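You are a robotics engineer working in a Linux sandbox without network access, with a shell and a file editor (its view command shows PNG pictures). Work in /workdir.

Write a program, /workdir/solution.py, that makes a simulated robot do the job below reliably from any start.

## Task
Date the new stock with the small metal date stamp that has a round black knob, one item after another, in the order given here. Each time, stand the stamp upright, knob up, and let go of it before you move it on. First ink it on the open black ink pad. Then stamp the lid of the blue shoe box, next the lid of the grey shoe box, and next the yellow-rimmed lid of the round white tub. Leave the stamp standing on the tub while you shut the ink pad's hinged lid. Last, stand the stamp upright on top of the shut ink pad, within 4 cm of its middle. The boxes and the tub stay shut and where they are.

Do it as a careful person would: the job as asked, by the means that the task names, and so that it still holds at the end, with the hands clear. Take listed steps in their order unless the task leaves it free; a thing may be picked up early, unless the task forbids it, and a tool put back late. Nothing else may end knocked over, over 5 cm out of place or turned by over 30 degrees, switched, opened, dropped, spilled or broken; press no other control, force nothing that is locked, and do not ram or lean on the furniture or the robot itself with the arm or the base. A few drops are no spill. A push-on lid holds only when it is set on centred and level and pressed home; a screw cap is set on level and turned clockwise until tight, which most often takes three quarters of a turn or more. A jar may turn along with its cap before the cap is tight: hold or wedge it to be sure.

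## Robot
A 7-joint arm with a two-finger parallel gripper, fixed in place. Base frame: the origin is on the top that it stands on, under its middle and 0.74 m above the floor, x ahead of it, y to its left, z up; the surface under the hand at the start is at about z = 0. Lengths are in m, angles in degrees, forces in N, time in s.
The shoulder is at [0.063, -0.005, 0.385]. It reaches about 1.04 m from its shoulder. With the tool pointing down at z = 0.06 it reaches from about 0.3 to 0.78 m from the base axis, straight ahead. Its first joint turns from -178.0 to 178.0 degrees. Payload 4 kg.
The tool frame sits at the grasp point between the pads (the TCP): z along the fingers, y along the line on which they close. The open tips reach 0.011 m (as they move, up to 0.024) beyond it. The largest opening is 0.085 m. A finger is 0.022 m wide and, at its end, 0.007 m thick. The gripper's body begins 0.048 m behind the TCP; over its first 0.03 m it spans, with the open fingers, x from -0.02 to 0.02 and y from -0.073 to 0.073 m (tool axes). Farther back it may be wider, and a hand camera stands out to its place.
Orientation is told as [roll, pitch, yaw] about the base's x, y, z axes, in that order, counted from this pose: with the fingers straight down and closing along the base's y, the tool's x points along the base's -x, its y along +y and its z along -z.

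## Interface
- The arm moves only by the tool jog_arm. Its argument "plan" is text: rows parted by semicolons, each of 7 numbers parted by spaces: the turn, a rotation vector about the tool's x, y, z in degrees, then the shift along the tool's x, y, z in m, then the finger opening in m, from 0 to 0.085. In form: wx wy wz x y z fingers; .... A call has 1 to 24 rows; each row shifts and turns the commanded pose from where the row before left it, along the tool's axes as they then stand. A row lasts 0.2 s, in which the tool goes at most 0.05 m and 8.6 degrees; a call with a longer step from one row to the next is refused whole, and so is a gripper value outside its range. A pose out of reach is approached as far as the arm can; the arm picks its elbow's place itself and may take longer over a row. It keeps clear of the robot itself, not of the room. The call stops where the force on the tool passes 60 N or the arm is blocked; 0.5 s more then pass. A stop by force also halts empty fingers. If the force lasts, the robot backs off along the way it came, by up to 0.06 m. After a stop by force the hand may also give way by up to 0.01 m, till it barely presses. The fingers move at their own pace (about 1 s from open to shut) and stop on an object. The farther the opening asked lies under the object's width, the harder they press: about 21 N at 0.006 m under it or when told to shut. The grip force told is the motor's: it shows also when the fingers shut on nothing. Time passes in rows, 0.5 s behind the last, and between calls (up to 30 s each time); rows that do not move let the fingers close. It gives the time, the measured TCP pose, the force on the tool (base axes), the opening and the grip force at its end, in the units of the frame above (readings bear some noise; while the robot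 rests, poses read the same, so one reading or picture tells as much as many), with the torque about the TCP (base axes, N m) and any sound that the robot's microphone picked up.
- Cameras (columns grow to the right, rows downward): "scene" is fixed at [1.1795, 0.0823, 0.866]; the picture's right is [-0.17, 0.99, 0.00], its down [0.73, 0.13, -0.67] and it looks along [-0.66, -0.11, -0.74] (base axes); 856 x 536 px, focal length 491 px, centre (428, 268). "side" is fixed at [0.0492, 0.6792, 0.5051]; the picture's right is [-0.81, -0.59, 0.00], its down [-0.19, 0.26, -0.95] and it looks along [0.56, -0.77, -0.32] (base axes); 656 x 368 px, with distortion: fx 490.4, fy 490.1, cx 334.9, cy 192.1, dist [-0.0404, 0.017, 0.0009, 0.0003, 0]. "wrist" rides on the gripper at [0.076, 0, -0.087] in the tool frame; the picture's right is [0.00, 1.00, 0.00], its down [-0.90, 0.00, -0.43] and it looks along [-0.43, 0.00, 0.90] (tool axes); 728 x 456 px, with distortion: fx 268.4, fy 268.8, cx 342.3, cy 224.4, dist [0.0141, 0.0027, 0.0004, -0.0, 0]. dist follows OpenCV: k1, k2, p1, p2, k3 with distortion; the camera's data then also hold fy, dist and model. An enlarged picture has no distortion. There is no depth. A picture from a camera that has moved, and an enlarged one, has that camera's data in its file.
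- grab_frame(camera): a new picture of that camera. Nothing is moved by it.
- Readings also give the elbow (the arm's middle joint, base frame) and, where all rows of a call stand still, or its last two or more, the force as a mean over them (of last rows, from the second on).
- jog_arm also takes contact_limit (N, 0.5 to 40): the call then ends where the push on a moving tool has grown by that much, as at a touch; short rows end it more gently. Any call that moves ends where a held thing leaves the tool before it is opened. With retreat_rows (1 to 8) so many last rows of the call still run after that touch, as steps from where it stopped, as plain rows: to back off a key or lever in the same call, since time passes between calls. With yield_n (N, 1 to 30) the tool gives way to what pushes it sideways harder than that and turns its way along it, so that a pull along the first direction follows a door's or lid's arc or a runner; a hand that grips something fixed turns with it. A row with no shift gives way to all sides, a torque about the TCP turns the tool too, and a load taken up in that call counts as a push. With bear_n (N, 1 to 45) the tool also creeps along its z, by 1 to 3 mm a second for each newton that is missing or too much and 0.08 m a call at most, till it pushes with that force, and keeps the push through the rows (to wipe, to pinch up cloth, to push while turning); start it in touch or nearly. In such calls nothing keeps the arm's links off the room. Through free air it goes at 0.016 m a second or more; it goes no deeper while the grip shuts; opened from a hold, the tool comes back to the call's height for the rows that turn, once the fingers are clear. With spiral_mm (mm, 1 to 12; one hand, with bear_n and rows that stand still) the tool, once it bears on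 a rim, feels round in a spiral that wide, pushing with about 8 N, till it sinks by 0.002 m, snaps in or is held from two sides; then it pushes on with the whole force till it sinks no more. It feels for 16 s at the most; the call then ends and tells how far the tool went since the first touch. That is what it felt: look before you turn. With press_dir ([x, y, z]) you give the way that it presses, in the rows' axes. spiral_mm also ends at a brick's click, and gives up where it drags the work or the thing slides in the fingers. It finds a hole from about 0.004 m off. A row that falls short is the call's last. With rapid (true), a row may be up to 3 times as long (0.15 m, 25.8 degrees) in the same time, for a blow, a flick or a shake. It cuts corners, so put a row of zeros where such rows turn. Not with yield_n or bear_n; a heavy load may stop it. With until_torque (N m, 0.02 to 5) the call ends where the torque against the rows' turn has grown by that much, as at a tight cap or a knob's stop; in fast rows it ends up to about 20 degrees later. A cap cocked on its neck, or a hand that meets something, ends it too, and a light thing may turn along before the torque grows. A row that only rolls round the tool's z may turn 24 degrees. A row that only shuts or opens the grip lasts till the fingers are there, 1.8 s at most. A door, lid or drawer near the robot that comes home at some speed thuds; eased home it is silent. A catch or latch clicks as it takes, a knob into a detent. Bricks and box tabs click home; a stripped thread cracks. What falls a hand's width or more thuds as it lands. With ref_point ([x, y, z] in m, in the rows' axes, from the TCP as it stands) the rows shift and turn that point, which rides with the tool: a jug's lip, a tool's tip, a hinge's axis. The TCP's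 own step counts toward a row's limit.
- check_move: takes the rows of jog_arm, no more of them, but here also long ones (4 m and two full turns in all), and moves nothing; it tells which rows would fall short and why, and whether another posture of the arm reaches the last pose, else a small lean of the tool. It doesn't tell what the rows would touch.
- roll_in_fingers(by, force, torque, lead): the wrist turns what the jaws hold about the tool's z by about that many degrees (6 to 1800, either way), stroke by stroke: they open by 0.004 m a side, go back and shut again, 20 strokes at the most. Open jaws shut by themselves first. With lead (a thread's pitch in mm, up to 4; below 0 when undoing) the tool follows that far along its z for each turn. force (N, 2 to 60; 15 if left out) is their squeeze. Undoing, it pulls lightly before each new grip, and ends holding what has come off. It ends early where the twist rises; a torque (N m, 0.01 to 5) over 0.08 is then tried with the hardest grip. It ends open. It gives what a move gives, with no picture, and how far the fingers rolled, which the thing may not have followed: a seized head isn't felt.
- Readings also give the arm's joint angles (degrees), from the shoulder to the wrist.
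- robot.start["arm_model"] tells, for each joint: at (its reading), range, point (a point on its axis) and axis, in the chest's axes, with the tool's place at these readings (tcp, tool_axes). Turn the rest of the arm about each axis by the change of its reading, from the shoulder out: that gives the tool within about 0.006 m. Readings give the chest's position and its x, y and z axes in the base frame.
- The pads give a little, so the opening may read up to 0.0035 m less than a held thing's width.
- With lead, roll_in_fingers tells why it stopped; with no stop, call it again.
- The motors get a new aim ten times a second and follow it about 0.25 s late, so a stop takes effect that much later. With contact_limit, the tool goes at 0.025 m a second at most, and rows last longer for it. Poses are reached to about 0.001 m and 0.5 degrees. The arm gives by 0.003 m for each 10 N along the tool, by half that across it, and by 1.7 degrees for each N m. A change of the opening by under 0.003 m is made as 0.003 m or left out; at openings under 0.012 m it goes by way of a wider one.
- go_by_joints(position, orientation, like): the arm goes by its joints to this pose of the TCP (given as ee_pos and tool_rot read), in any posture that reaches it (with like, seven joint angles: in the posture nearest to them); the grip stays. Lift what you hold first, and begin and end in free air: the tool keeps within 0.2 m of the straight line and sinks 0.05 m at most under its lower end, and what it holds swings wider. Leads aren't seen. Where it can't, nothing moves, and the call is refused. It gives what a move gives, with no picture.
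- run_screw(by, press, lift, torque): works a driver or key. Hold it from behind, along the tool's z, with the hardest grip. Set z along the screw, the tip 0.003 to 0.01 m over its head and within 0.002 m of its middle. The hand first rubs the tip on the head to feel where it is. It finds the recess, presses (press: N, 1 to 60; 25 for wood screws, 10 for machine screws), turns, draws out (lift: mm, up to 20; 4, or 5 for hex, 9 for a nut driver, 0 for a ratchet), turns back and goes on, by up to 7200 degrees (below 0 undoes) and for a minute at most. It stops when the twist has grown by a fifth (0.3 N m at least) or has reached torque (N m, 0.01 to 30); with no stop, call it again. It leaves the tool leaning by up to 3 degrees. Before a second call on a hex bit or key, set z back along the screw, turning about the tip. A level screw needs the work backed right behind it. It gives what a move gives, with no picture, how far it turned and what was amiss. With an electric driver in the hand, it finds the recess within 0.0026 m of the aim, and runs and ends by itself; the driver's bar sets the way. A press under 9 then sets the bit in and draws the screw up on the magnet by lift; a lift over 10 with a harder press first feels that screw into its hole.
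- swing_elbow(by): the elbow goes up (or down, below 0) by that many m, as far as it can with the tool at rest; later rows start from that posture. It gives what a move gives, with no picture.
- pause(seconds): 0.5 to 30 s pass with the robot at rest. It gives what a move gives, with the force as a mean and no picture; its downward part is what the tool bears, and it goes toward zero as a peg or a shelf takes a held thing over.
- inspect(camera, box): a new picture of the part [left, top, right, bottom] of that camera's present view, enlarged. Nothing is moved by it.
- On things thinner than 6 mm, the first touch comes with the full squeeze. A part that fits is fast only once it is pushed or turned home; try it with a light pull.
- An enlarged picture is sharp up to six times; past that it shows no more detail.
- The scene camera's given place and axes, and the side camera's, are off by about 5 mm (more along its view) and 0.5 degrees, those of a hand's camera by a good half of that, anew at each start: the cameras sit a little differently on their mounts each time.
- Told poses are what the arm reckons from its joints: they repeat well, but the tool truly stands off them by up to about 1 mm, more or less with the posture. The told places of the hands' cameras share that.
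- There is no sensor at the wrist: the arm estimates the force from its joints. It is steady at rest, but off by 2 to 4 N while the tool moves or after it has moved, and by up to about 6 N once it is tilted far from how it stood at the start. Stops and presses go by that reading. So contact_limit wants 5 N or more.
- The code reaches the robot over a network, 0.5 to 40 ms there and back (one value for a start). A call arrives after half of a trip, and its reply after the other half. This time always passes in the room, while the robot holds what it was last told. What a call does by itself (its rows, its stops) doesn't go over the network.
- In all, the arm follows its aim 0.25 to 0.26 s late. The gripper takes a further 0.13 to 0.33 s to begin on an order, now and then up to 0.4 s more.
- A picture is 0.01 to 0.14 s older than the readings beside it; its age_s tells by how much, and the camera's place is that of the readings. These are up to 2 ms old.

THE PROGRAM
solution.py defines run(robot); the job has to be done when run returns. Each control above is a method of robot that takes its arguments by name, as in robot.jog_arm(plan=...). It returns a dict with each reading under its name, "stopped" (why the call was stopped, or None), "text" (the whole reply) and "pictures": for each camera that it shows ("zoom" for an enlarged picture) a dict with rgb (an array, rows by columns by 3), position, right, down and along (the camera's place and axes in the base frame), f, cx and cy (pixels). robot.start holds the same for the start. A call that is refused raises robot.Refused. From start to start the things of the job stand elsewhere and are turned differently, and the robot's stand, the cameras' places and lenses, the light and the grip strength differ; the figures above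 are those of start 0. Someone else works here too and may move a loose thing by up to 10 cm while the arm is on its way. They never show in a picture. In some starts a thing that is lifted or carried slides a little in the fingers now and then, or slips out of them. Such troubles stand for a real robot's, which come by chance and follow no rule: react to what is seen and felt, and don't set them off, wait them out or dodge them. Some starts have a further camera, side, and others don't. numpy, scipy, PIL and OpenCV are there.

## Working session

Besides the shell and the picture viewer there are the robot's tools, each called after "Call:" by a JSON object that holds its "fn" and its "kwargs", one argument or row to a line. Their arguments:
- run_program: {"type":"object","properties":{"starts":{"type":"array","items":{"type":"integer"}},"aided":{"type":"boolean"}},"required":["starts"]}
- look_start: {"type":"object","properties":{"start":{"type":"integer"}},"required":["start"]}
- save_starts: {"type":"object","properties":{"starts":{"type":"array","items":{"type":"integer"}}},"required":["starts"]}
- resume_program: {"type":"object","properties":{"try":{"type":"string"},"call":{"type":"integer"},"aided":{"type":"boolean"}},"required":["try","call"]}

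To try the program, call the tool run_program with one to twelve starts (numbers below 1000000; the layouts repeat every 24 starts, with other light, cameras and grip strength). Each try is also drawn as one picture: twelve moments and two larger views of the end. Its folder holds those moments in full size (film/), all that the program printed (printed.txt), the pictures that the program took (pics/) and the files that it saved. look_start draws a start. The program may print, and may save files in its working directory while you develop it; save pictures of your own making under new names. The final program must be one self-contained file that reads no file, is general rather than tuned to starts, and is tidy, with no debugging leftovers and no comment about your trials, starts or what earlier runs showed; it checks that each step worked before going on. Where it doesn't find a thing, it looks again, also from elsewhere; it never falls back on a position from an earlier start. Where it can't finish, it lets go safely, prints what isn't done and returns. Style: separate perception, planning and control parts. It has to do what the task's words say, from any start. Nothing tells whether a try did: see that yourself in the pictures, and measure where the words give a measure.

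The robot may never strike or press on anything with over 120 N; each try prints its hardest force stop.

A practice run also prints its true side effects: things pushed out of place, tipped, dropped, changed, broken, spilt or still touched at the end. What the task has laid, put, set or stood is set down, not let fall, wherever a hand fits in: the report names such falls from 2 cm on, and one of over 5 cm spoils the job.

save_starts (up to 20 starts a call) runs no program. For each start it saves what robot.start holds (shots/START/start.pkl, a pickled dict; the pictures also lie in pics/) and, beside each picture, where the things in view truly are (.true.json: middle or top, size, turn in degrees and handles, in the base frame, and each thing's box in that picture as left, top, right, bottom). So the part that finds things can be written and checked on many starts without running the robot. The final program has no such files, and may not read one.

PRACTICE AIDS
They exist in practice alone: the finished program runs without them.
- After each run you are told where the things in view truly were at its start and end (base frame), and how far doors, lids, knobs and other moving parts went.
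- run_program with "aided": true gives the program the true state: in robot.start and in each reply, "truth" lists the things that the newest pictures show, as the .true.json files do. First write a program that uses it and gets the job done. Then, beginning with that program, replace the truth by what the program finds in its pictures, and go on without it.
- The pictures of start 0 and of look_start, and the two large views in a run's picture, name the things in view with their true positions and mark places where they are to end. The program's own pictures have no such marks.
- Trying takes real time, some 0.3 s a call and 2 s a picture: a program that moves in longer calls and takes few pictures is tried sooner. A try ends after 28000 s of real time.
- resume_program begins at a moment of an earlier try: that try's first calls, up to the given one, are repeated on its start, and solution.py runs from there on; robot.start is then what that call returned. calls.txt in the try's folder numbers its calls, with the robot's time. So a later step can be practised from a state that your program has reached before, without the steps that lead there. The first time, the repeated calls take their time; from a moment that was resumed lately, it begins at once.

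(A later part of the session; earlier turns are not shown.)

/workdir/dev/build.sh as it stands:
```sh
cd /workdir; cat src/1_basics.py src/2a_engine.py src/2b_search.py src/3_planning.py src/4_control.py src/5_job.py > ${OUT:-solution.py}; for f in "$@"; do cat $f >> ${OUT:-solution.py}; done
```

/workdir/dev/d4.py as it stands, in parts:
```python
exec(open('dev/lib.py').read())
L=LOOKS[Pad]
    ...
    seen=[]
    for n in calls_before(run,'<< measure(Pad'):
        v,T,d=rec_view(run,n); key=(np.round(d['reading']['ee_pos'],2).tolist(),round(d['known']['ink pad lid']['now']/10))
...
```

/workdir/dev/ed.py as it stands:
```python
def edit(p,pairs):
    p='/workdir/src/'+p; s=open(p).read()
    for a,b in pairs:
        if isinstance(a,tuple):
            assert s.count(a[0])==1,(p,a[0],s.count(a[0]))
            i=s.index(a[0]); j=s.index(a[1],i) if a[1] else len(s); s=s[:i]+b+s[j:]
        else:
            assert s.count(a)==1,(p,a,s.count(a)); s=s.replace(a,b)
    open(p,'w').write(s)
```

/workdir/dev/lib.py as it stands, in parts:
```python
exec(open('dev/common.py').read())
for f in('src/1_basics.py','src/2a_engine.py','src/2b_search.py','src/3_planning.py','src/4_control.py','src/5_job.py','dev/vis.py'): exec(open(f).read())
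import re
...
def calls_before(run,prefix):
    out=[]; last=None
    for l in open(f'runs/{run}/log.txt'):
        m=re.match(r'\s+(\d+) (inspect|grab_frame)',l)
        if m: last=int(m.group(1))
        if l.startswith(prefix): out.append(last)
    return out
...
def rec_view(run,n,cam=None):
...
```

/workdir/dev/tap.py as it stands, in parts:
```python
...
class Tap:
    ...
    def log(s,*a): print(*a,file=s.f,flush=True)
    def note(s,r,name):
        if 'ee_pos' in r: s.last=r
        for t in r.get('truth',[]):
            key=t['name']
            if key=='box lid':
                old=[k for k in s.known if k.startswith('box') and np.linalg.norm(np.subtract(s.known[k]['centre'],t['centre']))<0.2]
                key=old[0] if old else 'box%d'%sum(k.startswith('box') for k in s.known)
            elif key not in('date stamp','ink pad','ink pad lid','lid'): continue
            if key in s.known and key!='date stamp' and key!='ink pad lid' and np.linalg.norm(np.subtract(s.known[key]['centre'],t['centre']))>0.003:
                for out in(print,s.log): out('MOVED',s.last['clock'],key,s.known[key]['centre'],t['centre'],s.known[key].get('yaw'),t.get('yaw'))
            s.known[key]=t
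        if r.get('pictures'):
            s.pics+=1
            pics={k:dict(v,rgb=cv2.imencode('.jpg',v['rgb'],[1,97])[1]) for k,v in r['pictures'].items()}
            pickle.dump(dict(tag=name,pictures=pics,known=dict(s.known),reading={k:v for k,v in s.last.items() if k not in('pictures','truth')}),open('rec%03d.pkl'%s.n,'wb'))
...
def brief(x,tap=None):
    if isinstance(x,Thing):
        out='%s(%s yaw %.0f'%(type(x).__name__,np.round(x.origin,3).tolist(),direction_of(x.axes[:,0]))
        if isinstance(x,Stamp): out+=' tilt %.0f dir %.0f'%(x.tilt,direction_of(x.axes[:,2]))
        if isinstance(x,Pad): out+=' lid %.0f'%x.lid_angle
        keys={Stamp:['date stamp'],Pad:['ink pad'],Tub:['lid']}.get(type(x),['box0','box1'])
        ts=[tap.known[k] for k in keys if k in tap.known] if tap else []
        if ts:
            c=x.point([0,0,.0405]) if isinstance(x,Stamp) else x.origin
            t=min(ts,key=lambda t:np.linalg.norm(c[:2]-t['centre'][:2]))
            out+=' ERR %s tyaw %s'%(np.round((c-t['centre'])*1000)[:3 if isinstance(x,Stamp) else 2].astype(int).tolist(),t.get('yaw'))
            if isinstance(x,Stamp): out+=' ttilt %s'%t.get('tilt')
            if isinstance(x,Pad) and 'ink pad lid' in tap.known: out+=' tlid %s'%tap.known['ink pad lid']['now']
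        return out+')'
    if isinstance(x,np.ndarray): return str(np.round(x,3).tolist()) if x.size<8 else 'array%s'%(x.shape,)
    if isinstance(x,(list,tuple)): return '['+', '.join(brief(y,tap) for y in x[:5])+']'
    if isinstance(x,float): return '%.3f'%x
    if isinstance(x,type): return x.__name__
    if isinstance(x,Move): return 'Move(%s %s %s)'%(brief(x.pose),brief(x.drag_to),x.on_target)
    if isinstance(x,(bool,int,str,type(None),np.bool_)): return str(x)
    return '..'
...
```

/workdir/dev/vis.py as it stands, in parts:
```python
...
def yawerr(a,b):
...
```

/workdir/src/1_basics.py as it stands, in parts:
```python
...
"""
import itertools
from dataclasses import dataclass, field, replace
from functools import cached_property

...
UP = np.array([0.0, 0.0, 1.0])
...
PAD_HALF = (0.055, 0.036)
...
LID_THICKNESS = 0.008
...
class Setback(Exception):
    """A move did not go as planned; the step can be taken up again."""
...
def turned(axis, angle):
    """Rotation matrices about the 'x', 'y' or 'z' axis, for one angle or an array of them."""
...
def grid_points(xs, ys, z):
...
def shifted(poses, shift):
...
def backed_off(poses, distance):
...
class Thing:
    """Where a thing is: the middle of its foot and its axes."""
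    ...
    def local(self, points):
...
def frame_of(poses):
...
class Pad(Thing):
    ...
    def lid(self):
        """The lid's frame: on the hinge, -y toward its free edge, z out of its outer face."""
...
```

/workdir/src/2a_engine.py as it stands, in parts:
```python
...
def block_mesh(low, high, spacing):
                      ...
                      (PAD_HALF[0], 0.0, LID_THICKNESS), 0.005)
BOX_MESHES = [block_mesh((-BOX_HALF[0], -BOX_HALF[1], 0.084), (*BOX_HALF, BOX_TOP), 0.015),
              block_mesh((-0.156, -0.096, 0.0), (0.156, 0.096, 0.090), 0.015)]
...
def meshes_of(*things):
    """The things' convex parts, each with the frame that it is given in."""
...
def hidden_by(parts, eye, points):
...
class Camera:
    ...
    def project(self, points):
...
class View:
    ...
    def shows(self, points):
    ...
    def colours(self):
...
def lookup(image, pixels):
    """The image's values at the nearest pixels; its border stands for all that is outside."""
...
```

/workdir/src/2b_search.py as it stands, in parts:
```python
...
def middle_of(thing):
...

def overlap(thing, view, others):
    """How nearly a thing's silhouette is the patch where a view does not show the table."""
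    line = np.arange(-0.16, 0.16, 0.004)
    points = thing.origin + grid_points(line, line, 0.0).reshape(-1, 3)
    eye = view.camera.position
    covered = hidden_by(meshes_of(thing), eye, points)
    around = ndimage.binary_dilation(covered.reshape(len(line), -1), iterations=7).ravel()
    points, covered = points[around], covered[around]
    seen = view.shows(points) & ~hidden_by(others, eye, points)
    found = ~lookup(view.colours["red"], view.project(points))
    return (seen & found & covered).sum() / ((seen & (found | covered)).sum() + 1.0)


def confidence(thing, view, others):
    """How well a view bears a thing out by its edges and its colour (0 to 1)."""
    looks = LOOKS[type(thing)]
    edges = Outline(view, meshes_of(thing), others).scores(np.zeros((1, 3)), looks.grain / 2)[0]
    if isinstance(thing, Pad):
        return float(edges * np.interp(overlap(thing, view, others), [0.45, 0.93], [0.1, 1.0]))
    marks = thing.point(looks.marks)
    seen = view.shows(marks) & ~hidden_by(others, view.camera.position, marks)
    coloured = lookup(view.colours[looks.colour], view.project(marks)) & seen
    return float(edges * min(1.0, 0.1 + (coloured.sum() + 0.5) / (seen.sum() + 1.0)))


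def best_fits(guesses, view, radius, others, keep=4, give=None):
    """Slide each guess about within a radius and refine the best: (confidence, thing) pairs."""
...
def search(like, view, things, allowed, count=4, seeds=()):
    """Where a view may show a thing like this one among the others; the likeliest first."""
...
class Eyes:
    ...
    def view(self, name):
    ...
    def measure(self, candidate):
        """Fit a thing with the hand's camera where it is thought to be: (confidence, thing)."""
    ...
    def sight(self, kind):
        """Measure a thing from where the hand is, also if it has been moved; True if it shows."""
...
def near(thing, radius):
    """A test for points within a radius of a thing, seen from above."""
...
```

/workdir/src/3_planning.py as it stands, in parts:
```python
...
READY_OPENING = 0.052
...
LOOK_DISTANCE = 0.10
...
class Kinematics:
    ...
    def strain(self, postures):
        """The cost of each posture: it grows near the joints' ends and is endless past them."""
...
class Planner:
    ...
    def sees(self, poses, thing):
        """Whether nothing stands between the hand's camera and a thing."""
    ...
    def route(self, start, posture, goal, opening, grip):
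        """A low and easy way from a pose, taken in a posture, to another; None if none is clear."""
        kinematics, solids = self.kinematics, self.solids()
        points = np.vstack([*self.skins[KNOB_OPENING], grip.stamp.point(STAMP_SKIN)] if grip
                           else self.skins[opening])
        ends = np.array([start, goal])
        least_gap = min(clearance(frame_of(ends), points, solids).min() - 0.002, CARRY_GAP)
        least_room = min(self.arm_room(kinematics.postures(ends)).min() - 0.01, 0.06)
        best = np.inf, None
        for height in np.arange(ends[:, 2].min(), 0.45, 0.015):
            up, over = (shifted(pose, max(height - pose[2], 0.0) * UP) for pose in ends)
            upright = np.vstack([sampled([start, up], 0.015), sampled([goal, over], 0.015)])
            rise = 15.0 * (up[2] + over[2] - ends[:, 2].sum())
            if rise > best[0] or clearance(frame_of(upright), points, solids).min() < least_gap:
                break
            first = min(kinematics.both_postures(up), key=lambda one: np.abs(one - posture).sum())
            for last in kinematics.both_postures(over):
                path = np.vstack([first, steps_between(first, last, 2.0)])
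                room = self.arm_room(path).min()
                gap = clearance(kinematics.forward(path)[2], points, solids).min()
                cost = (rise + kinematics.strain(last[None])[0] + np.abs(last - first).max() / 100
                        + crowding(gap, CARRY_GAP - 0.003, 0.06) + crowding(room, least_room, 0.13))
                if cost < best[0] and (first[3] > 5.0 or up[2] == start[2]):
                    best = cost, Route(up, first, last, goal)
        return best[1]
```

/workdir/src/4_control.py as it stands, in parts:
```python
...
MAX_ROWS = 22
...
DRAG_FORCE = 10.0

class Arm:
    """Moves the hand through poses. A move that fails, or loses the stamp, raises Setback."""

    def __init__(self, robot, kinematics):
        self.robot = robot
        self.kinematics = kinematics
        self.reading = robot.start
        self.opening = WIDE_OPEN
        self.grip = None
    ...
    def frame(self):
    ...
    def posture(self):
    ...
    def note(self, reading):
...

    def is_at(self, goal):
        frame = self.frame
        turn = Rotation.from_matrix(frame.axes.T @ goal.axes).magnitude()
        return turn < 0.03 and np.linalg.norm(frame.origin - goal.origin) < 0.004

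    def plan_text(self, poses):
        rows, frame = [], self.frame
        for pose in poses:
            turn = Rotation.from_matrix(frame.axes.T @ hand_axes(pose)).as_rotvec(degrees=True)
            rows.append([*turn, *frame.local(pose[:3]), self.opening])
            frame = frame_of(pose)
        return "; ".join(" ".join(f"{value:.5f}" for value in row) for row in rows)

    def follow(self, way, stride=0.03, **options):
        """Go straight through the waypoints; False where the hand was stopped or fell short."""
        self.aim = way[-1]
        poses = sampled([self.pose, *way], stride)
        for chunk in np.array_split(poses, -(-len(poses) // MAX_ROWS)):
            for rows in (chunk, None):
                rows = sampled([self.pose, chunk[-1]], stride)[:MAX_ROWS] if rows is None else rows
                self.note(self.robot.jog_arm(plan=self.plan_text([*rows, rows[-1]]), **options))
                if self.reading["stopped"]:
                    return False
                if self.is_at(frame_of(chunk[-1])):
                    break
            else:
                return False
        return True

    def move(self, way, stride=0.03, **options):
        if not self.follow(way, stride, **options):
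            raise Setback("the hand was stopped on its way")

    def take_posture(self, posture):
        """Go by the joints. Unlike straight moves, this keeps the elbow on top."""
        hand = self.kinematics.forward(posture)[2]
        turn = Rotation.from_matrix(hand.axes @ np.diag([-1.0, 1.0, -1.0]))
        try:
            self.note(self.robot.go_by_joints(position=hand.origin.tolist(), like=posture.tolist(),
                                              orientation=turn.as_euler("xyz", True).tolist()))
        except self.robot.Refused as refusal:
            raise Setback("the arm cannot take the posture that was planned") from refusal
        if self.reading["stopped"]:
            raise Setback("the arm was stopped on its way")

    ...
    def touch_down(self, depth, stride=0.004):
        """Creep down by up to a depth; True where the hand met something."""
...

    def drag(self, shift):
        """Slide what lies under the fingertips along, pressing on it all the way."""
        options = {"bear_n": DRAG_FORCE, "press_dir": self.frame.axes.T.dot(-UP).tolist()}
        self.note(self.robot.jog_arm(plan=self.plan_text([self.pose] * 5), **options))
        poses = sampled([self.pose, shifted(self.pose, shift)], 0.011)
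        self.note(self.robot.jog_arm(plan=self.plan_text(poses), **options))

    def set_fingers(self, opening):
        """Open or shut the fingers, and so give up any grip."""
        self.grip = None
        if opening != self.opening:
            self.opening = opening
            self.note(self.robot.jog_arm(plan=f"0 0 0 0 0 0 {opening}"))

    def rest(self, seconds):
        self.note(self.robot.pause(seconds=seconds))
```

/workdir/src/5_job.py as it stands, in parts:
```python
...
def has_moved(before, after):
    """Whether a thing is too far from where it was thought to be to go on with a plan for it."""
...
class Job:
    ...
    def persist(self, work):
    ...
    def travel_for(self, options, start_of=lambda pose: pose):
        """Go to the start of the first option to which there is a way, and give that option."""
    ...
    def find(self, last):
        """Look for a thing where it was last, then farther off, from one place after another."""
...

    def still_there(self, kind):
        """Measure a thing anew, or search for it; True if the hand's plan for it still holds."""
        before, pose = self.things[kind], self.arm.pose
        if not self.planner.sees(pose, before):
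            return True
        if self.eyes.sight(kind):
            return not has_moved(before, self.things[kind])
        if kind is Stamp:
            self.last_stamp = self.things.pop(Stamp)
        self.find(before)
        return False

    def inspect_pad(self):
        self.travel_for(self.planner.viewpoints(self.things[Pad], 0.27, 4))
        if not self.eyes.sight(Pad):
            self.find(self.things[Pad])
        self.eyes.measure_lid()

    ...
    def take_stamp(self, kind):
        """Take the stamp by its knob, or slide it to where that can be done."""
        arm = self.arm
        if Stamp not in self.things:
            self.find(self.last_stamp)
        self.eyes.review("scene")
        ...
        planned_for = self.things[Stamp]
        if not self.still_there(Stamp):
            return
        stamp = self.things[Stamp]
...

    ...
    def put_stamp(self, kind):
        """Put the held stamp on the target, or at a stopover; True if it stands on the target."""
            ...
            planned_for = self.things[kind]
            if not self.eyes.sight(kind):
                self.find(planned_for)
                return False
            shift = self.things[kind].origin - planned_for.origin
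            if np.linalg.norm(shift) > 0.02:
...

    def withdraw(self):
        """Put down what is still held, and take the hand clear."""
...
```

View /tmp/a.png

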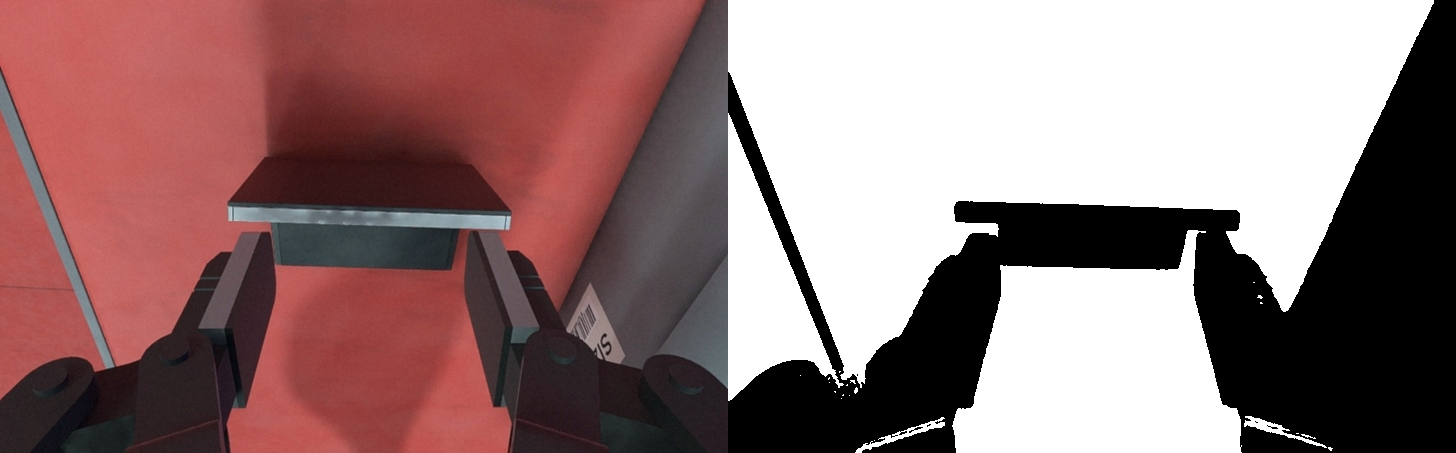

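```bash
cd /workdir; cat > /tmp/e.py <<'E'
exec(open('dev/ed.py').read())
edit('2a_engine.py',[('''BOX_MESHES = [''','''LID_BACK_MESH = block_mesh((-PAD_HALF[0], -2 * PAD_HALF[1], LID_THICKNESS - 0.001),
                           (PAD_HALF[0], 0.0, LID_THICKNESS), 0.05)
BOX_MESHES = [''')])
edit('2b_search.py',[(('def overlap(','def confidence('),'''def overlap(pad, view, others):
    """How nearly the pad's silhouette is the patch where a view does not show the table.
    The back of the open lid mirrors the table, and so is left out."""
    line = np.arange(-0.16, 0.16, 0.004)
    points = pad.origin + grid_points(line, line, 0.0).reshape(-1, 3)
    eye = view.camera.position
    covered = hidden_by(meshes_of(pad), eye, points)
    around = ndimage.binary_dilation(covered.reshape(len(line), -1), iterations=7).ravel()
    points, covered = points[around], covered[around]
    if pad.lid_angle > 60.0 and pad.lid().local(eye)[2] > LID_THICKNESS:
        others = [*others, (LID_BACK_MESH, pad.lid())]
    seen = view.shows(points) & ~hidden_by(others, eye, points)
    found = ~lookup(view.colours["red"], view.project(points))
    return (seen & found & covered).sum() / ((seen & (found | covered)).sum() + 1.0)


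''')])
edit('3_planning.py',[('''                cost = (rise + kinematics.strain(last[None])[0] + np.abs(last - first).max() / 100
''','''                effort = np.abs((last - first) * [1, 1, 1, 1, 2, 1, 0.3]).max() / 100.0
                cost = (rise + effort + kinematics.strain(last[None])[0]
''')])
edit('4_control.py',[
('''class Arm:''','''def frames_along(frames, stride, swing=7.0):
    """Frames on the straight legs between the given ones, without the first."""
    way = []
    for start, end in zip(frames, frames[1:]):
        shift = end.origin - start.origin
        turn = Rotation.from_matrix(start.axes.T @ end.axes).as_rotvec(degrees=True)
        count = max(np.linalg.norm(shift) / stride, np.linalg.norm(turn) / swing, 1.0)
        for share in np.linspace(0.0, 1.0, int(np.ceil(count - 0.01)) + 1)[1:]:
            axes = start.axes @ Rotation.from_rotvec(share * turn, degrees=True).as_matrix()
            way.append(Thing(start.origin + share * shift, axes))
    return way


class Arm:'''),
(('    def plan_text(','    def move('),'''    def jog(self, frames, **options):
        """One call through the frames, with a still row at its end."""
        rows = []
        for start, end in zip([self.frame, *frames], [*frames, frames[-1]]):
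            turn = Rotation.from_matrix(start.axes.T @ end.axes).as_rotvec(degrees=True)
            rows.append([*turn, *start.local(end.origin), self.opening])
        plan = "; ".join(" ".join(f"{value:.5f}" for value in row) for row in rows)
        self.note(self.robot.jog_arm(plan=plan, **options))
        if not (self.reading["stopped"] or self.is_at(frames[-1])):
            self.rest(0.8)

    def follow(self, way, stride=0.03, **options):
        """Go straight through the waypoints; False where the hand was stopped or fell short."""
        self.aim = way[-1]
        frames = frames_along([self.frame, *map(frame_of, way)], stride)
        for leg in np.array_split(frames, -(-len(frames) // MAX_ROWS)):
            self.jog(leg, **options)
            if not (self.reading["stopped"] or self.is_at(leg[-1])):
                self.jog(frames_along([self.frame, leg[-1]], stride)[:MAX_ROWS], **options)
            if self.reading["stopped"] or not self.is_at(leg[-1]):
                return False
        return True

'''),
(('    def drag(','    def set_fingers('),'''    def drag(self, shift):
        """Slide what lies under the fingertips along, pressing on it all the way."""
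        options = {"bear_n": DRAG_FORCE, "press_dir": self.frame.axes.T.dot(-UP).tolist()}
        self.jog([self.frame] * 4, **options)
        self.jog(frames_along([self.frame, frame_of(shifted(self.pose, shift))], 0.011), **options)

'''),
])
edit('5_job.py',[
(('    def still_there(','    def inspect_pad('),'''    def locate(self, kind):
        """Measure a thing from where the hand is or, failing that, search for it."""
        known = self.things[kind]
        if not self.eyes.sight(kind):
            if kind is Stamp:
                self.last_stamp = self.things.pop(Stamp)
            self.find(known)

    def still_there(self, kind):
        """Measure a thing anew; True, with the hand as it was, if the plan for it still holds."""
        before, pose, opening = self.things[kind], self.arm.pose, self.arm.opening
        if self.planner.sees(pose, before):
            self.locate(kind)
        if has_moved(before, self.things[kind]):
            return False
        if not self.arm.is_at(frame_of(pose)):
            self.travel_for([pose])
        if not self.arm.grip:
            self.arm.set_fingers(opening)
        return True

'''),
('''        if not self.eyes.sight(Pad):
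            self.find(self.things[Pad])
''','''        self.locate(Pad)
'''),
('''            if not self.eyes.sight(kind):
                self.find(planned_for)
                return False
''','''            self.locate(kind)
'''),
('''        self.still_there(Stamp)
        return move''','''        if self.planner.sees(arm.pose, self.things[Stamp]):
            self.locate(Stamp)
        return move'''),
])
E
python3 /tmp/e.py
cat > dev/padtest.py <<'E'
exec(open('dev/lib.py').read())
for run in sorted(os.listdir('runs')):
    if run[:3]<'008' or not os.path.exists(f'runs/{run}/log.txt'): continue
    seen=[]
    for n in calls_before(run,'<< measure(Pad'):
        v,T,d=rec_view(run,n)
        key=(np.round(d['reading']['ee_pos'],1).tolist(),round(d['known']['ink pad lid']['now']/10))
        if key in seen: continue
        seen.append(key); others=meshes_of(*[t for k,t in T.items() if k is not Pad])
        p=T[Pad]; s,f=best_fits([p],v,0.02,others)[0]
        fl=replace(p,axes=p.axes@turned('z',180.)); s2,f2=best_fits([fl],v,0.04,others)[0]
        r=search(p,v,[t for k,t in T.items() if k is not Pad],near(p,.12),2,[middle_of(p)])[0]
        print(run,n,'lid %.0f'%p.lid_angle,'behind' if p.lid().local(v.camera.position)[2]>.008 and p.lid_angle>60 else '','true %.2f flipped %.2f'%(s,s2),'search %.2f'%r[0],np.round((r[1].origin-p.origin)*1000)[:2],'%.0f'%yawerr(r[1],p),flush=True)
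E
OMP_NUM_THREADS=1 python3 dev/padtest.py
```

```text
Traceback (most recent call last):
  File "/workdir/dev/padtest.py", line 2, in <module>
    for run in sorted(os.listdir('runs')):
                      ^^
NameError: name 'os' is not defined. Did you forget to import 'os'?
```

```bash
cd /workdir; sed -i '1a import os' dev/padtest.py; OMP_NUM_THREADS=1 python3 dev/padtest.py
```

```text
008_start2 10 lid 110  true 0.78 flipped 0.04 search 0.78 [1. 1.] 0
008_start2 27 lid 110  true 0.63 flipped 0.10 search 0.63 [-1.  3.] 1
008_start2 95 lid 110  true 0.71 flipped 0.13 search 0.78 [0. 3.] 0
008_start2 106 lid -0  true 0.80 flipped 0.80 search 0.80 [1. 4.] -180
008_start2 122 lid -0  true 0.70 flipped 0.71 search 0.71 [2. 5.] -180
008_start3 11 lid 110  true 0.77 flipped 0.04 search 0.77 [ 7. -6.] -0
008_start3 27 lid 110  true 0.76 flipped 0.13 search 0.76 [ 2. -5.] -0
008_start3 93 lid 110 behind true 0.58 flipped 0.02 search 0.60 [ 3. -4.] -0
008_start3 120 lid -0  true 0.83 flipped 0.84 search 0.84 [ 5. -1.] 180
008_start3 130 lid -0  true 0.84 flipped 0.84 search 0.84 [ 5. -1.] 180
008_start3 146 lid -0  true 0.78 flipped 0.77 search 0.78 [1. 1.] -0
008_start4 11 lid 110  true 0.77 flipped 0.04 search 0.77 [-1.  4.] -1
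008_start4 23 lid 110  true 0.62 flipped 0.18 search 0.62 [ 2. -4.] 0
008_start4 141 lid 110  true 0.74 flipped 0.04 search 0.74 [0. 2.] -1
008_start4 153 lid -0  true 0.77 flipped 0.77 search 0.77 [1. 0.] 179
008_start4 157 lid -0  true 0.76 flipped 0.76 search 0.76 [-0. -0.] -1
008_start4 200 lid -0  true 0.73 flipped 0.71 search 0.72 [ 1. -0.] 179
008_start4 215 lid -0  true 0.76 flipped 0.75 search 0.76 [ 1. -0.] -1
008_start4 219 lid -0  true 0.72 flipped 0.73 search 0.73 [ 2. -0.] 179
008_start5 11 lid 110  true 0.77 flipped 0.04 search 0.81 [-2. -0.] 0
008_start5 28 lid 110  true 0.76 flipped 0.04 search 0.77 [ 1. -1.] -1
008_start5 125 lid 110  true 0.78 flipped 0.04 search 0.78 [-3. -2.] -1
008_start5 138 lid -0  true 0.83 flipped 0.83 search 0.83 [-3.  0.] 0
008_start5 142 lid -0  true 0.82 flipped 0.81 search 0.82 [-3. -1.] 0
008_start5 178 lid -0  true 0.71 flipped 0.71 search 0.72 [-5. -0.] 179
008_start6 10 lid 110  true 0.68 flipped 0.05 search 0.82 [1. 1.] 0
008_start6 22 lid 110  true 0.69 flipped 0.08 search 0.70 [0. 0.] 0
008_start6 91 lid 110  true 0.70 flipped 0.15 search 0.72 [2. 1.] -1
008_start7 10 lid 110  true 0.79 flipped 0.05 search 0.79 [-1.  2.] -1
008_start7 28 lid 110  true 0.75 flipped 0.04 search 0.76 [-1. -1.] -1
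008_start7 106 lid 110  true 0.75 flipped 0.04 search 0.75 [-1.  3.] -1
008_start7 118 lid -0  true 0.75 flipped 0.75 search 0.75 [-1. -1.] -1
008_start7 311 lid -0  true 0.74 flipped 0.74 search 0.74 [-2. -1.] 180
008_start8 11 lid 110  true 0.83 flipped 0.04 search 0.83 [ 1. -2.] 1
008_start8 103 lid 110 behind true 0.78 flipped 0.04 search 0.78 [ 1. -3.] 1
008_start8 125 lid 113  true 0.80 flipped 0.04 search 0.80 [3. 0.] 0
008_start8 150 lid 113  true 0.77 flipped 0.12 search 0.78 [5. 0.] 1
008_start9 11 lid 110  true 0.78 flipped 0.04 search 0.78 [ 7. -2.] -0
008_start9 23 lid 110  true 0.77 flipped 0.05 search 0.77 [ 2. -0.] 0
008_start9 87 lid 110 behind true 0.63 flipped 0.03 search 0.64 [ 4. -1.] -1
008_start9 121 lid -0  true 0.77 flipped 0.76 search 0.77 [ 2. -1.] 0
008_start9 148 lid -0  true 0.64 flipped 0.63 search 0.64 [ 3. -2.] 0
009_start12 9 lid 110  true 0.82 flipped 0.05 search 0.82 [-3.  0.] 0
009_start12 21 lid 110  true 0.79 flipped 0.05 search 0.79 [-1.  0.] 0
009_start12 92 lid 110  true 0.82 flipped 0.05 search 0.82 [-3.  1.] 0
009_start12 96 lid 110 behind true 0.73 flipped 0.03 search 0.75 [-2. -0.] 0
009_start3 9 lid 110  true 0.76 flipped 0.04 search 0.76 [ 8. -6.] -1
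009_start3 24 lid 110 behind true 0.70 flipped 0.07 search 0.70 [ 3. -4.] -1
009_start5 10 lid 110  true 0.81 flipped 0.04 search 0.82 [-2. -0.] 0
009_start5 28 lid 110  true 0.73 flipped 0.04 search 0.76 [ 1. -0.] 0
009_start5 131 lid 110  true 0.76 flipped 0.05 search 0.77 [-2.  1.] -0
009_start5 142 lid -0  true 0.83 flipped 0.83 search 0.83 [-2. -0.] 0
009_start5 158 lid -0  true 0.74 flipped 0.75 search 0.75 [-3. -1.] 179
```

```bash
cd /workdir; cat > /tmp/e.py <<'E'
exec(open('dev/ed.py').read())
edit('1_basics.py',[('import itertools\n','import itertools\nfrom contextlib import suppress\n')])
edit('4_control.py',[
(('    def note(','    def is_at('),'''    def order(self, control, **arguments):
        """Call one of the robot's controls and take in its readings."""
        try:
            self.reading = control(**arguments)
        except self.robot.Refused as refusal:
            raise Setback(f"a move was refused: {refusal}") from refusal
        if self.grip and not self.holds_knob:
            raise Setback("the stamp has left the fingers")

'''),
('self.note(self.robot.jog_arm(plan=plan, **options))','self.order(self.robot.jog_arm, plan=plan, **options)'),
(('''        try:
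            self.note(self.robot.go_by''','''        if self.reading["stopped"]:
            raise Setback("the arm was'''),'''        self.order(self.robot.go_by_joints, position=hand.origin.tolist(), like=posture.tolist(),
                   orientation=turn.as_euler("xyz", degrees=True).tolist())
'''),
('self.note(self.robot.jog_arm(plan=f"0 0 0 0 0 0 {opening}"))','self.order(self.robot.jog_arm, plan=f"0 0 0 0 0 0 {opening}")'),
('self.note(self.robot.pause(seconds=seconds))','self.order(self.robot.pause, seconds=seconds)'),
])
edit('5_job.py',[(('    def withdraw(',None),'''    def empty_hand(self):
        if self.arm.grip:
            self.put_stamp(None)
        return not self.arm.grip

    def withdraw(self):
        """Put down what is still held, and take the hand clear."""
        arm = self.arm
        with suppress(Unfinished, Setback):
            self.persist(self.empty_hand)
        if arm.grip:
            with suppress(Setback):
                arm.touch_down(arm.pose[2])
            arm.set_fingers(READY_OPENING)
            arm.follow([backed_off(arm.pose, LOOK_DISTANCE)], 0.02)
        arm.follow([shifted(arm.pose, 0.08 * UP)])


def run(robot):
    job = Job(robot)
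    steps = job.steps()
    try:
        while steps:
            job.persist(steps[0][1])
            steps.pop(0)
    except (Unfinished, Setback, robot.Refused) as reason:
        print(f"Not done: {', '.join(name for name, _ in steps)} ({reason}).")
    with suppress(Setback, robot.Refused):
        job.withdraw()
''')])
E
python3 /tmp/e.py; bash dev/build.sh dev/tap.py; grep -c "still_there(Stamp) -> False" runs/*/log.txt; cat dev/build.sh
```

```text
runs/007_start0/log.txt:2
runs/007_start1/log.txt:1
runs/008_start2/log.txt:1
runs/008_start3/log.txt:1
runs/008_start4/log.txt:0
runs/008_start5/log.txt:3
runs/008_start6/log.txt:0
runs/008_start7/log.txt:1
runs/008_start8/log.txt:1
runs/008_start9/log.txt:0
runs/009_start12/log.txt:0
runs/009_start3/log.txt:1
runs/009_start5/log.txt:1
cd /workdir; cat src/1_basics.py src/2a_engine.py src/2b_search.py src/3_planning.py src/4_control.py src/5_job.py > ${OUT:-solution.py}; for f in "$@"; do cat $f >> ${OUT:-solution.py}; done
```

Call:
{"fn": "run_program", "kwargs": {
  "starts": [3,12,10,11,13,14],
  "aided": true
}}

```text
start 3: the program ran to its end; ended at 201 s after 129 calls; force stops 0; side effects: none; picture: runs/010_start3/film.png
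truly, at the start (base frame, m): date stamp middle [0.344, 0.186, 0.041], turned 44.0 degrees; ink pad middle [0.454, -0.007, 0.007], turned -152.0 degrees; box lid middle [0.77, -0.271, 0.102], turned 180.0 degrees; box lid middle [0.35, -0.271, 0.102], turned 180.0 degrees; lid middle [0.874, 0.107, 0.106], turned -64.0 degrees; ink pad lid middle [0.479, -0.055, 0.04], turned to 110.1 degrees (shut 0.0, open 180.0); shoe box middle [0.35, -0.271, 0.058], turned 180.0 degrees; trail shoe middle [-0.019, -0.338, 0.278], turned -89.0 degrees; green-striped trainer middle [-0.018, -0.33, 0.447], turned -90.0 degrees; mesh trainer middle [-0.029, -0.338, 0.101], turned -89.0 degrees; knit trainer middle [-0.029, -0.345, 0.623], turned -88.0 degrees
truly, at the end (base frame, m): date stamp middle [0.453, -0.009, 0.056], turned 72.0 degrees; ink pad middle [0.454, -0.007, 0.007], turned -152.0 degrees; box lid middle [0.77, -0.271, 0.102], turned 180.0 degrees; box lid middle [0.35, -0.271, 0.102], turned 180.0 degrees; lid middle [0.874, 0.107, 0.106], turned -64.0 degrees; ink pad lid middle [0.454, -0.007, 0.014], turned to -0.0 degrees (shut 0.0, open 180.0); shoe box middle [0.35, -0.271, 0.058], turned 180.0 degrees
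truly, parts that move: ink pad lid turns from 0 (shut) to 180 (open) degrees: 110.1 at the start, -0 to 110.1 on the way, -0 at the end
calls 129 pics 36 clock 201.2 cpu 24 {'take_stamp': 6, 'put_stamp': 5, 'drag_stamp': 0, 'find': 0, 'shut_pad': 2, 'go_home': 1}

start 12: the program ran to its end; ended at 290 s after 186 calls; force stops 0; side effects: none; picture: runs/010_start12/film.png
truly, at the start (base frame, m): date stamp middle [0.351, -0.098, 0.041], turned 19.0 degrees; ink pad middle [0.455, -0.035, 0.007], turned -88.0 degrees; box lid middle [0.861, -0.27, 0.102], turned 180.0 degrees; box lid middle [0.441, -0.27, 0.102], turned 180.0 degrees; lid middle [0.918, -0.018, 0.106], turned 59.0 degrees; ink pad lid middle [0.509, -0.033, 0.04], turned to 110.1 degrees (shut 0.0, open 180.0)
truly, at the end (base frame, m): date stamp middle [0.455, -0.036, 0.056], turned -124.0 degrees; ink pad middle [0.455, -0.035, 0.007], turned -88.0 degrees; box lid middle [0.861, -0.272, 0.102], turned -180.0 degrees; box lid middle [0.441, -0.27, 0.102], turned 180.0 degrees; lid middle [0.918, -0.018, 0.106], turned 59.0 degrees; ink pad lid middle [0.455, -0.035, 0.014], turned to -0.0 degrees (shut 0.0, open 180.0); shoe box middle [0.441, -0.27, 0.058], turned 180.0 degrees; trail shoe middle [0.182, -0.45, 0.278], turned -90.0 degrees
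truly, parts that move: ink pad lid turns from 0 (shut) to 180 (open) degrees: 110.1 at the start, -0 to 110.1 on the way, -0 at the end
NOTE 82 129.1 ['heard: thud', 'stopped: the held thing left the tool; the commanded pose is now the measured one']
SETBACK 82 129.1 travel_for the stamp has left the fingers
SETBACK 172 267.1 travel_for a move was refused: it found no way there; nothing moved
NOTE 174 275.6 ['the upper arm leant on something, up to 28 N']
calls 185 pics 51 clock 290.3 cpu 37 {'take_stamp': 8, 'put_stamp': 8, 'drag_stamp': 0, 'find': 2, 'shut_pad': 2, 'go_home': 1}

start 10: the program ran to its end; ended at 184 s after 125 calls; force stops 0; side effects: none; picture: runs/010_start10/film.png
truly, at the start (base frame, m): date stamp middle [0.578, 0.309, 0.041], turned 115.0 degrees; ink pad middle [0.528, -0.146, 0.007], turned 21.0 degrees; box lid middle [0.283, -0.27, 0.102], turned 90.0 degrees; box lid middle [0.283, 0.15, 0.102], turned 90.0 degrees; lid middle [0.47, -0.42, 0.106], turned -25.0 degrees; ink pad lid middle [0.509, -0.095, 0.04], turned to 110.1 degrees (shut 0.0, open 180.0); soda crystals tub middle [0.47, -0.42, 0.054], turned -25.0 degrees; shoe box middle [0.283, -0.27, 0.058], turned 90.0 degrees
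truly, at the end (base frame, m): date stamp middle [0.529, -0.146, 0.056], turned 96.0 degrees; ink pad middle [0.528, -0.146, 0.007], turned 21.0 degrees; box lid middle [0.283, -0.27, 0.102], turned 90.0 degrees; box lid middle [0.283, 0.15, 0.102], turned 90.0 degrees; lid middle [0.47, -0.42, 0.106], turned -25.0 degrees; ink pad lid middle [0.528, -0.146, 0.014], turned to -0.0 degrees (shut 0.0, open 180.0); shoe box middle [0.283, -0.27, 0.058], turned 90.0 degrees; soda crystals tub middle [0.47, -0.42, 0.054], turned -25.0 degrees; shoe box middle [0.283, 0.15, 0.058], turned 90.0 degrees
truly, parts that move: ink pad lid turns from 0 (shut) to 180 (open) degrees: 110.1 at the start, -0 to 110.1 on the way, -0 at the end
calls 125 pics 34 clock 184.2 cpu 27 {'take_stamp': 5, 'put_stamp': 5, 'drag_stamp': 0, 'find': 0, 'shut_pad': 2, 'go_home': 1}

start 11: the program ran to its end; ended at 191 s after 126 calls; force stops 0; side effects: none; picture: runs/010_start11/film.png
truly, at the start (base frame, m): date stamp middle [0.328, 0.272, 0.041], turned -64.0 degrees; ink pad middle [0.511, 0.193, 0.007], turned -120.0 degrees; box lid middle [0.87, -0.198, 0.102], turned 180.0 degrees; box lid middle [0.45, -0.198, 0.102], turned 180.0 degrees; lid middle [0.786, 0.116, 0.106], turned -135.0 degrees; ink pad lid middle [0.558, 0.166, 0.04], turned to 110.1 degrees (shut 0.0, open 180.0); soda crystals tub middle [0.786, 0.116, 0.054], turned -135.0 degrees
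truly, at the end (base frame, m): date stamp middle [0.512, 0.192, 0.056], turned -21.0 degrees; ink pad middle [0.511, 0.193, 0.007], turned -120.0 degrees; box lid middle [0.87, -0.198, 0.102], turned 180.0 degrees; box lid middle [0.45, -0.198, 0.102], turned 180.0 degrees; lid middle [0.786, 0.116, 0.106], turned -135.0 degrees; ink pad lid middle [0.511, 0.193, 0.014], turned to -0.0 degrees (shut 0.0, open 180.0); soda crystals tub middle [0.786, 0.116, 0.054], turned -135.0 degrees
truly, parts that move: ink pad lid turns from 0 (shut) to 180 (open) degrees: 110.1 at the start, -0 to 110.1 on the way, -0 at the end
calls 126 pics 34 clock 190.8 cpu 23 {'take_stamp': 5, 'put_stamp': 5, 'drag_stamp': 0, 'find': 0, 'shut_pad': 2, 'go_home': 1}

start 13: the program ran to its end; ended at 204 s after 133 calls; force stops 0; side effects: none; picture: runs/010_start13/film.png
truly, at the start (base frame, m): date stamp middle [0.308, 0.095, 0.041], turned -53.0 degrees; ink pad middle [0.558, 0.002, 0.007], turned -83.0 degrees; box lid middle [0.87, -0.302, 0.102], turned 180.0 degrees; box lid middle [0.45, -0.302, 0.102], turned 180.0 degrees; lid middle [0.858, 0.031, 0.106], turned -104.0 degrees; ink pad lid middle [0.612, 0.009, 0.04], turned to 110.1 degrees (shut 0.0, open 180.0); soda crystals tub middle [0.858, 0.031, 0.054], turned -104.0 degrees
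truly, at the end (base frame, m): date stamp middle [0.558, 0.002, 0.056], turned -24.0 degrees; ink pad middle [0.558, 0.002, 0.007], turned -83.0 degrees; box lid middle [0.87, -0.302, 0.102], turned 180.0 degrees; box lid middle [0.45, -0.302, 0.102], turned 180.0 degrees; lid middle [0.858, 0.031, 0.106], turned -104.0 degrees; ink pad lid middle [0.558, 0.002, 0.014], turned to -0.0 degrees (shut 0.0, open 180.0); shoe box middle [0.45, -0.302, 0.058], turned 180.0 degrees; soda crystals tub middle [0.858, 0.031, 0.054], turned -104.0 degrees
truly, parts that move: ink pad lid turns from 0 (shut) to 180 (open) degrees: 110.1 at the start, -0 to 110.1 on the way, -0 at the end
calls 133 pics 36 clock 203.9 cpu 25 {'take_stamp': 6, 'put_stamp': 5, 'drag_stamp': 0, 'find': 0, 'shut_pad': 2, 'go_home': 1}

start 14: the program ran to its end; ended at 185 s after 123 calls; force stops 0; side effects: none; picture: runs/010_start14/film.png
truly, at the start (base frame, m): date stamp middle [0.427, 0.024, 0.041], turned -45.0 degrees; ink pad middle [0.679, 0.143, 0.007], turned 13.0 degrees; box lid middle [0.82, -0.139, 0.102], turned 180.0 degrees; box lid middle [0.4, -0.139, 0.102], turned 180.0 degrees; lid middle [0.86, 0.06, 0.106], turned 30.0 degrees; ink pad lid middle [0.667, 0.196, 0.04], turned to 110.1 degrees (shut 0.0, open 180.0); green-striped trainer middle [0.032, -0.331, 0.447], turned -90.0 degrees; trail shoe middle [0.031, -0.338, 0.278], turned -89.0 degrees; shoe box middle [0.4, -0.139, 0.058], turned 180.0 degrees
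truly, at the end (base frame, m): date stamp middle [0.679, 0.144, 0.056], turned 25.0 degrees; ink pad middle [0.679, 0.143, 0.007], turned 13.0 degrees; box lid middle [0.82, -0.139, 0.102], turned 180.0 degrees; box lid middle [0.4, -0.139, 0.102], turned 180.0 degrees; lid middle [0.86, 0.06, 0.106], turned 30.0 degrees; ink pad lid middle [0.679, 0.143, 0.014], turned to -0.0 degrees (shut 0.0, open 180.0); soda crystals tub middle [0.86, 0.06, 0.054], turned 30.0 degrees; shoe box middle [0.82, -0.139, 0.058], turned 180.0 degrees; shoe box middle [0.4, -0.139, 0.058], turned 180.0 degrees
truly, parts that move: ink pad lid turns from 0 (shut) to 180 (open) degrees: 110.1 at the start, -0 to 110.1 on the way, -0 at the end
calls 123 pics 34 clock 185.2 cpu 24 {'take_stamp': 5, 'put_stamp': 5, 'drag_stamp': 0, 'find': 0, 'shut_pad': 2, 'go_home': 1}
```

```bash
cd /workdir; grep -B12 -A22 "REFUSED" runs/010_start12/log.txt | cut -c1-260; for r in 010_start3 010_start13 008_start5; do grep -B4 "still_there(Stamp) -> False" runs/$r/log.txt | cut -c1-250; done
```

```text
   166 inspect {'camera': 'wrist', 'box': [229, 95, 455, 322]}
<< measure(Stamp([0.911, -0.02, 0.111] yaw 130 tilt 0 dir 130)) -> [0.527, Stamp([0.913, -0.016, 0.111] yaw 129 tilt 0 dir 129 ERR [-1, 1, 0] tyaw 129.0 ttilt 0)]  0.7s
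<< sight(Stamp) -> True  0.7s
<< still_there(Stamp) -> True  0.7s
   167 jog 258.0 [0.8914, -0.0079, 0.2134] [-0.1, 34.9, 158.5] 0.0528 [5, 63, 1, 48, 22, 40, -40] [-2, -2, 2]  
   168 jog 260.3 [0.9125, -0.0165, 0.1804] [0.4, 35.1, 158.9] 0.0528 [4, 69, 1, 40, 22, 41, -38] [-1, -2, 0]  
   169 jog 261.6 [0.9122, -0.0163, 0.1817] [0.5, 35.1, 158.9] 0.0293 [4, 69, 1, 40, 22, 41, -38] [-1, -2, 1]  
<< take_stamp -> None  1.3s
>> put_stamp(Pad)
   170 jog 262.9 [0.9127, -0.0172, 0.23] [0.0, 35.4, 158.6] 0.0293 [4, 65, 0, 39, 21, 45, -36] [0, -1, 1]  
   171 go_ 265.0 [0.9132, -0.1959, 0.2995] [26.7, 47.6, -172.9] 0.0293 [-8, 57, -1, 57, 49, 21, -36] [-2, -1, 0]  
   172 go_ 267.1 [0.8457, -0.2477, 0.3102] [41.6, 41.0, -140.3] 0.0293 [-21, 48, -3, 77, 77, -3, -35] [-1, -1, 1]  
   REFUSED go_by_joints it found no way there; nothing moved
<< travel_for RAISED Setback('a move was refused: it found no way there; nothing moved')
<< put_stamp RAISED Setback('a move was refused: it found no way there; nothing moved')
>> recover()
   173 jog 269.8 [0.8449, -0.2478, 0.35] [0.2, 49.2, -170.3] 0.0293 [-49, 65, -67, 56, 46, 38, 14] [-4, -1, 1]  
<< recover -> None  0.0s
>> put_stamp(Pad)
   174 go_ 275.6 [0.6577, -0.1925, 0.2621] [6.1, 32.1, -130.4] 0.0293 [-32, 43, 1, 80, -40, 53, 104] [-2, -2, 0]  ['the upper arm leant on something, up to 28 N']
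   175 go_ 278.1 [0.4442, -0.1025, 0.2464] [-0.3, 35.1, -95.1] 0.0293 [-39, 36, -3, 100, -30, 67, 139] [-2, -1, -2]  
   176 jog 279.8 [0.4447, -0.1042, 0.1255] [0.3, 35.1, -95.2] 0.0293 [-40, 50, -4, 104, -34, 52, 149] [-2, -1, 0]  
<< travel_for(..) -> [Move([0.451, -0.035, 0.086, 84.901, 34.989] None True), [0.445, -0.103, 0.126, 84.901, 34.989]]  0.1s
   177 inspect {'camera': 'wrist', 'box': [191, 54, 490, 353]}
<< measure(Pad([0.451, -0.035, 0.0] yaw 93 lid 0)) -> [0.697, Pad([0.455, -0.038, 0.0] yaw 93 lid 0 ERR [0, -3] tyaw -88.0 tlid -0.0)]  0.4s
<< sight(Pad) -> True  0.4s
   178 jog 281.2 [0.4455, -0.104, 0.1356] [0.3, 35.0, -95.2] 0.0293 [-40, 48, -4, 103, -34, 53, 148] [0, -1, -3]  
   179 go_ 282.2 [0.455, -0.0388, 0.1357] [0.0, 35.0, -95.3] 0.0293 [-31, 46, -2, 109, -42, 49, 149] [-1, 0, -2]  
   180 jog 283.1 [0.4541, -0.0374, 0.1062] [0.1, 35.0, -94.7] 0.0293 [-32, 50, -4, 109, -42, 45, 152] [-1, -1, -1]  
<< travel_for([[0.455, -0.038, 0.106, 84.901, 34.989]]) -> [0.455, -0.038, 0.106, 84.901, 34.989]  0.1s
>> set_down([0.455, -0.038, 0.086, 84.901, 34.989])
   181 jog 285.2 [0.4549, -0.0381, 0.0863] [0.1, 35.0, -94.7] 0.0293 [-33, 53, -4, 108, -43, 43, 153] [1, -1, 1] stopped in row 8: the force on the tool changed by as much as was asked; the commanded pose now lies on the row's line, as far along as the tool go
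   182 jog 286.6 [0.4549, -0.0381, 0.0862] [0.1, 35.0, -94.7] 0.0521 [-33, 53, -4, 108, -43, 43, 153] [1, -1, 0]  
   183 jog 288.3 [0.4494, -0.0952, 0.168] [-0.2, 34.9, -95.0] 0.0521 [-36, 44, 0, 103, -35, 58, 147] [1, -1, -2]  
<< set_down -> None  0.0s
<< travel_for(..) -> Move([0.347, 0.194, 0.07, -16.001, -25.0] None False)  0.7s
   14 inspect {'camera': 'wrist', 'box': [229, 95, 456, 322]}
<< measure(Stamp([0.347, 0.194, 0.0] yaw 48 tilt 0 dir 0)) -> [0.423, Stamp([0.349, 0.184, 0.0] yaw 44 tilt 0 dir 0 ERR [5, -2, -1] tyaw 44.0 ttilt 0)]  1.2s
<< sight(Stamp) -> True  1.2s
<< still_there(Stamp) -> False  1.2s
<< travel_for(..) -> Move([0.289, 0.096, 0.07, -17.199, -25.0] None False)  0.6s
   14 inspect {'camera': 'wrist', 'box': [228, 94, 455, 321]}
<< measure(Stamp([0.289, 0.096, 0.0] yaw 126 tilt 0 dir 0)) -> [0.730, Stamp([0.31, 0.094, 0.0] yaw 128 tilt 0 dir 0 ERR [2, -1, -1] tyaw -53.0 ttilt 0)]  0.7s
<< sight(Stamp) -> True  0.7s
<< still_there(Stamp) -> False  0.7s
<< travel_for(..) -> Move([0.354, 0.074, 0.07, 24.12, -30.0] None False)  0.3s
   17 inspect {'camera': 'wrist', 'box': [231, 95, 456, 320]}
<< measure(Stamp([0.354, 0.074, 0.0] yaw 55 tilt 0 dir 0)) -> [0.541, Stamp([0.344, 0.077, 0.0] yaw 55 tilt 0 dir 0 ERR [-2, 0, -1] tyaw -125.0 ttilt 0)]  0.6s
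<< sight(Stamp) -> True  0.6s
<< still_there(Stamp) -> False  0.6s
--
<< set_down -> None  0.0s
   34 inspect {'camera': 'wrist', 'box': [228, 93, 452, 317]}
<< measure(Stamp([0.847, 0.072, 0.013] yaw -95 tilt 0 dir 48)) -> [0.401, Stamp([0.842, 0.073, 0.013] yaw -99 tilt 0 dir 44 ERR [2, 2, -1] tyaw 83.0 ttilt 0)]  2.3s
<< sight(Stamp) -> True  2.3s
<< still_there(Stamp) -> False  2.3s
--
<< set_down -> None  0.0s
   90 inspect {'camera': 'wrist', 'box': [227, 98, 452, 322]}
<< measure(Stamp([0.546, -0.216, 0.12] yaw 132 tilt 0 dir -176)) -> [0.478, Stamp([0.539, -0.217, 0.12] yaw 140 tilt 0 dir 0 ERR [-3, 3, 1] tyaw -40.0 ttilt 0)]  1.6s
<< sight(Stamp) -> True  1.6s
<< still_there(Stamp) -> False  1.7s
```

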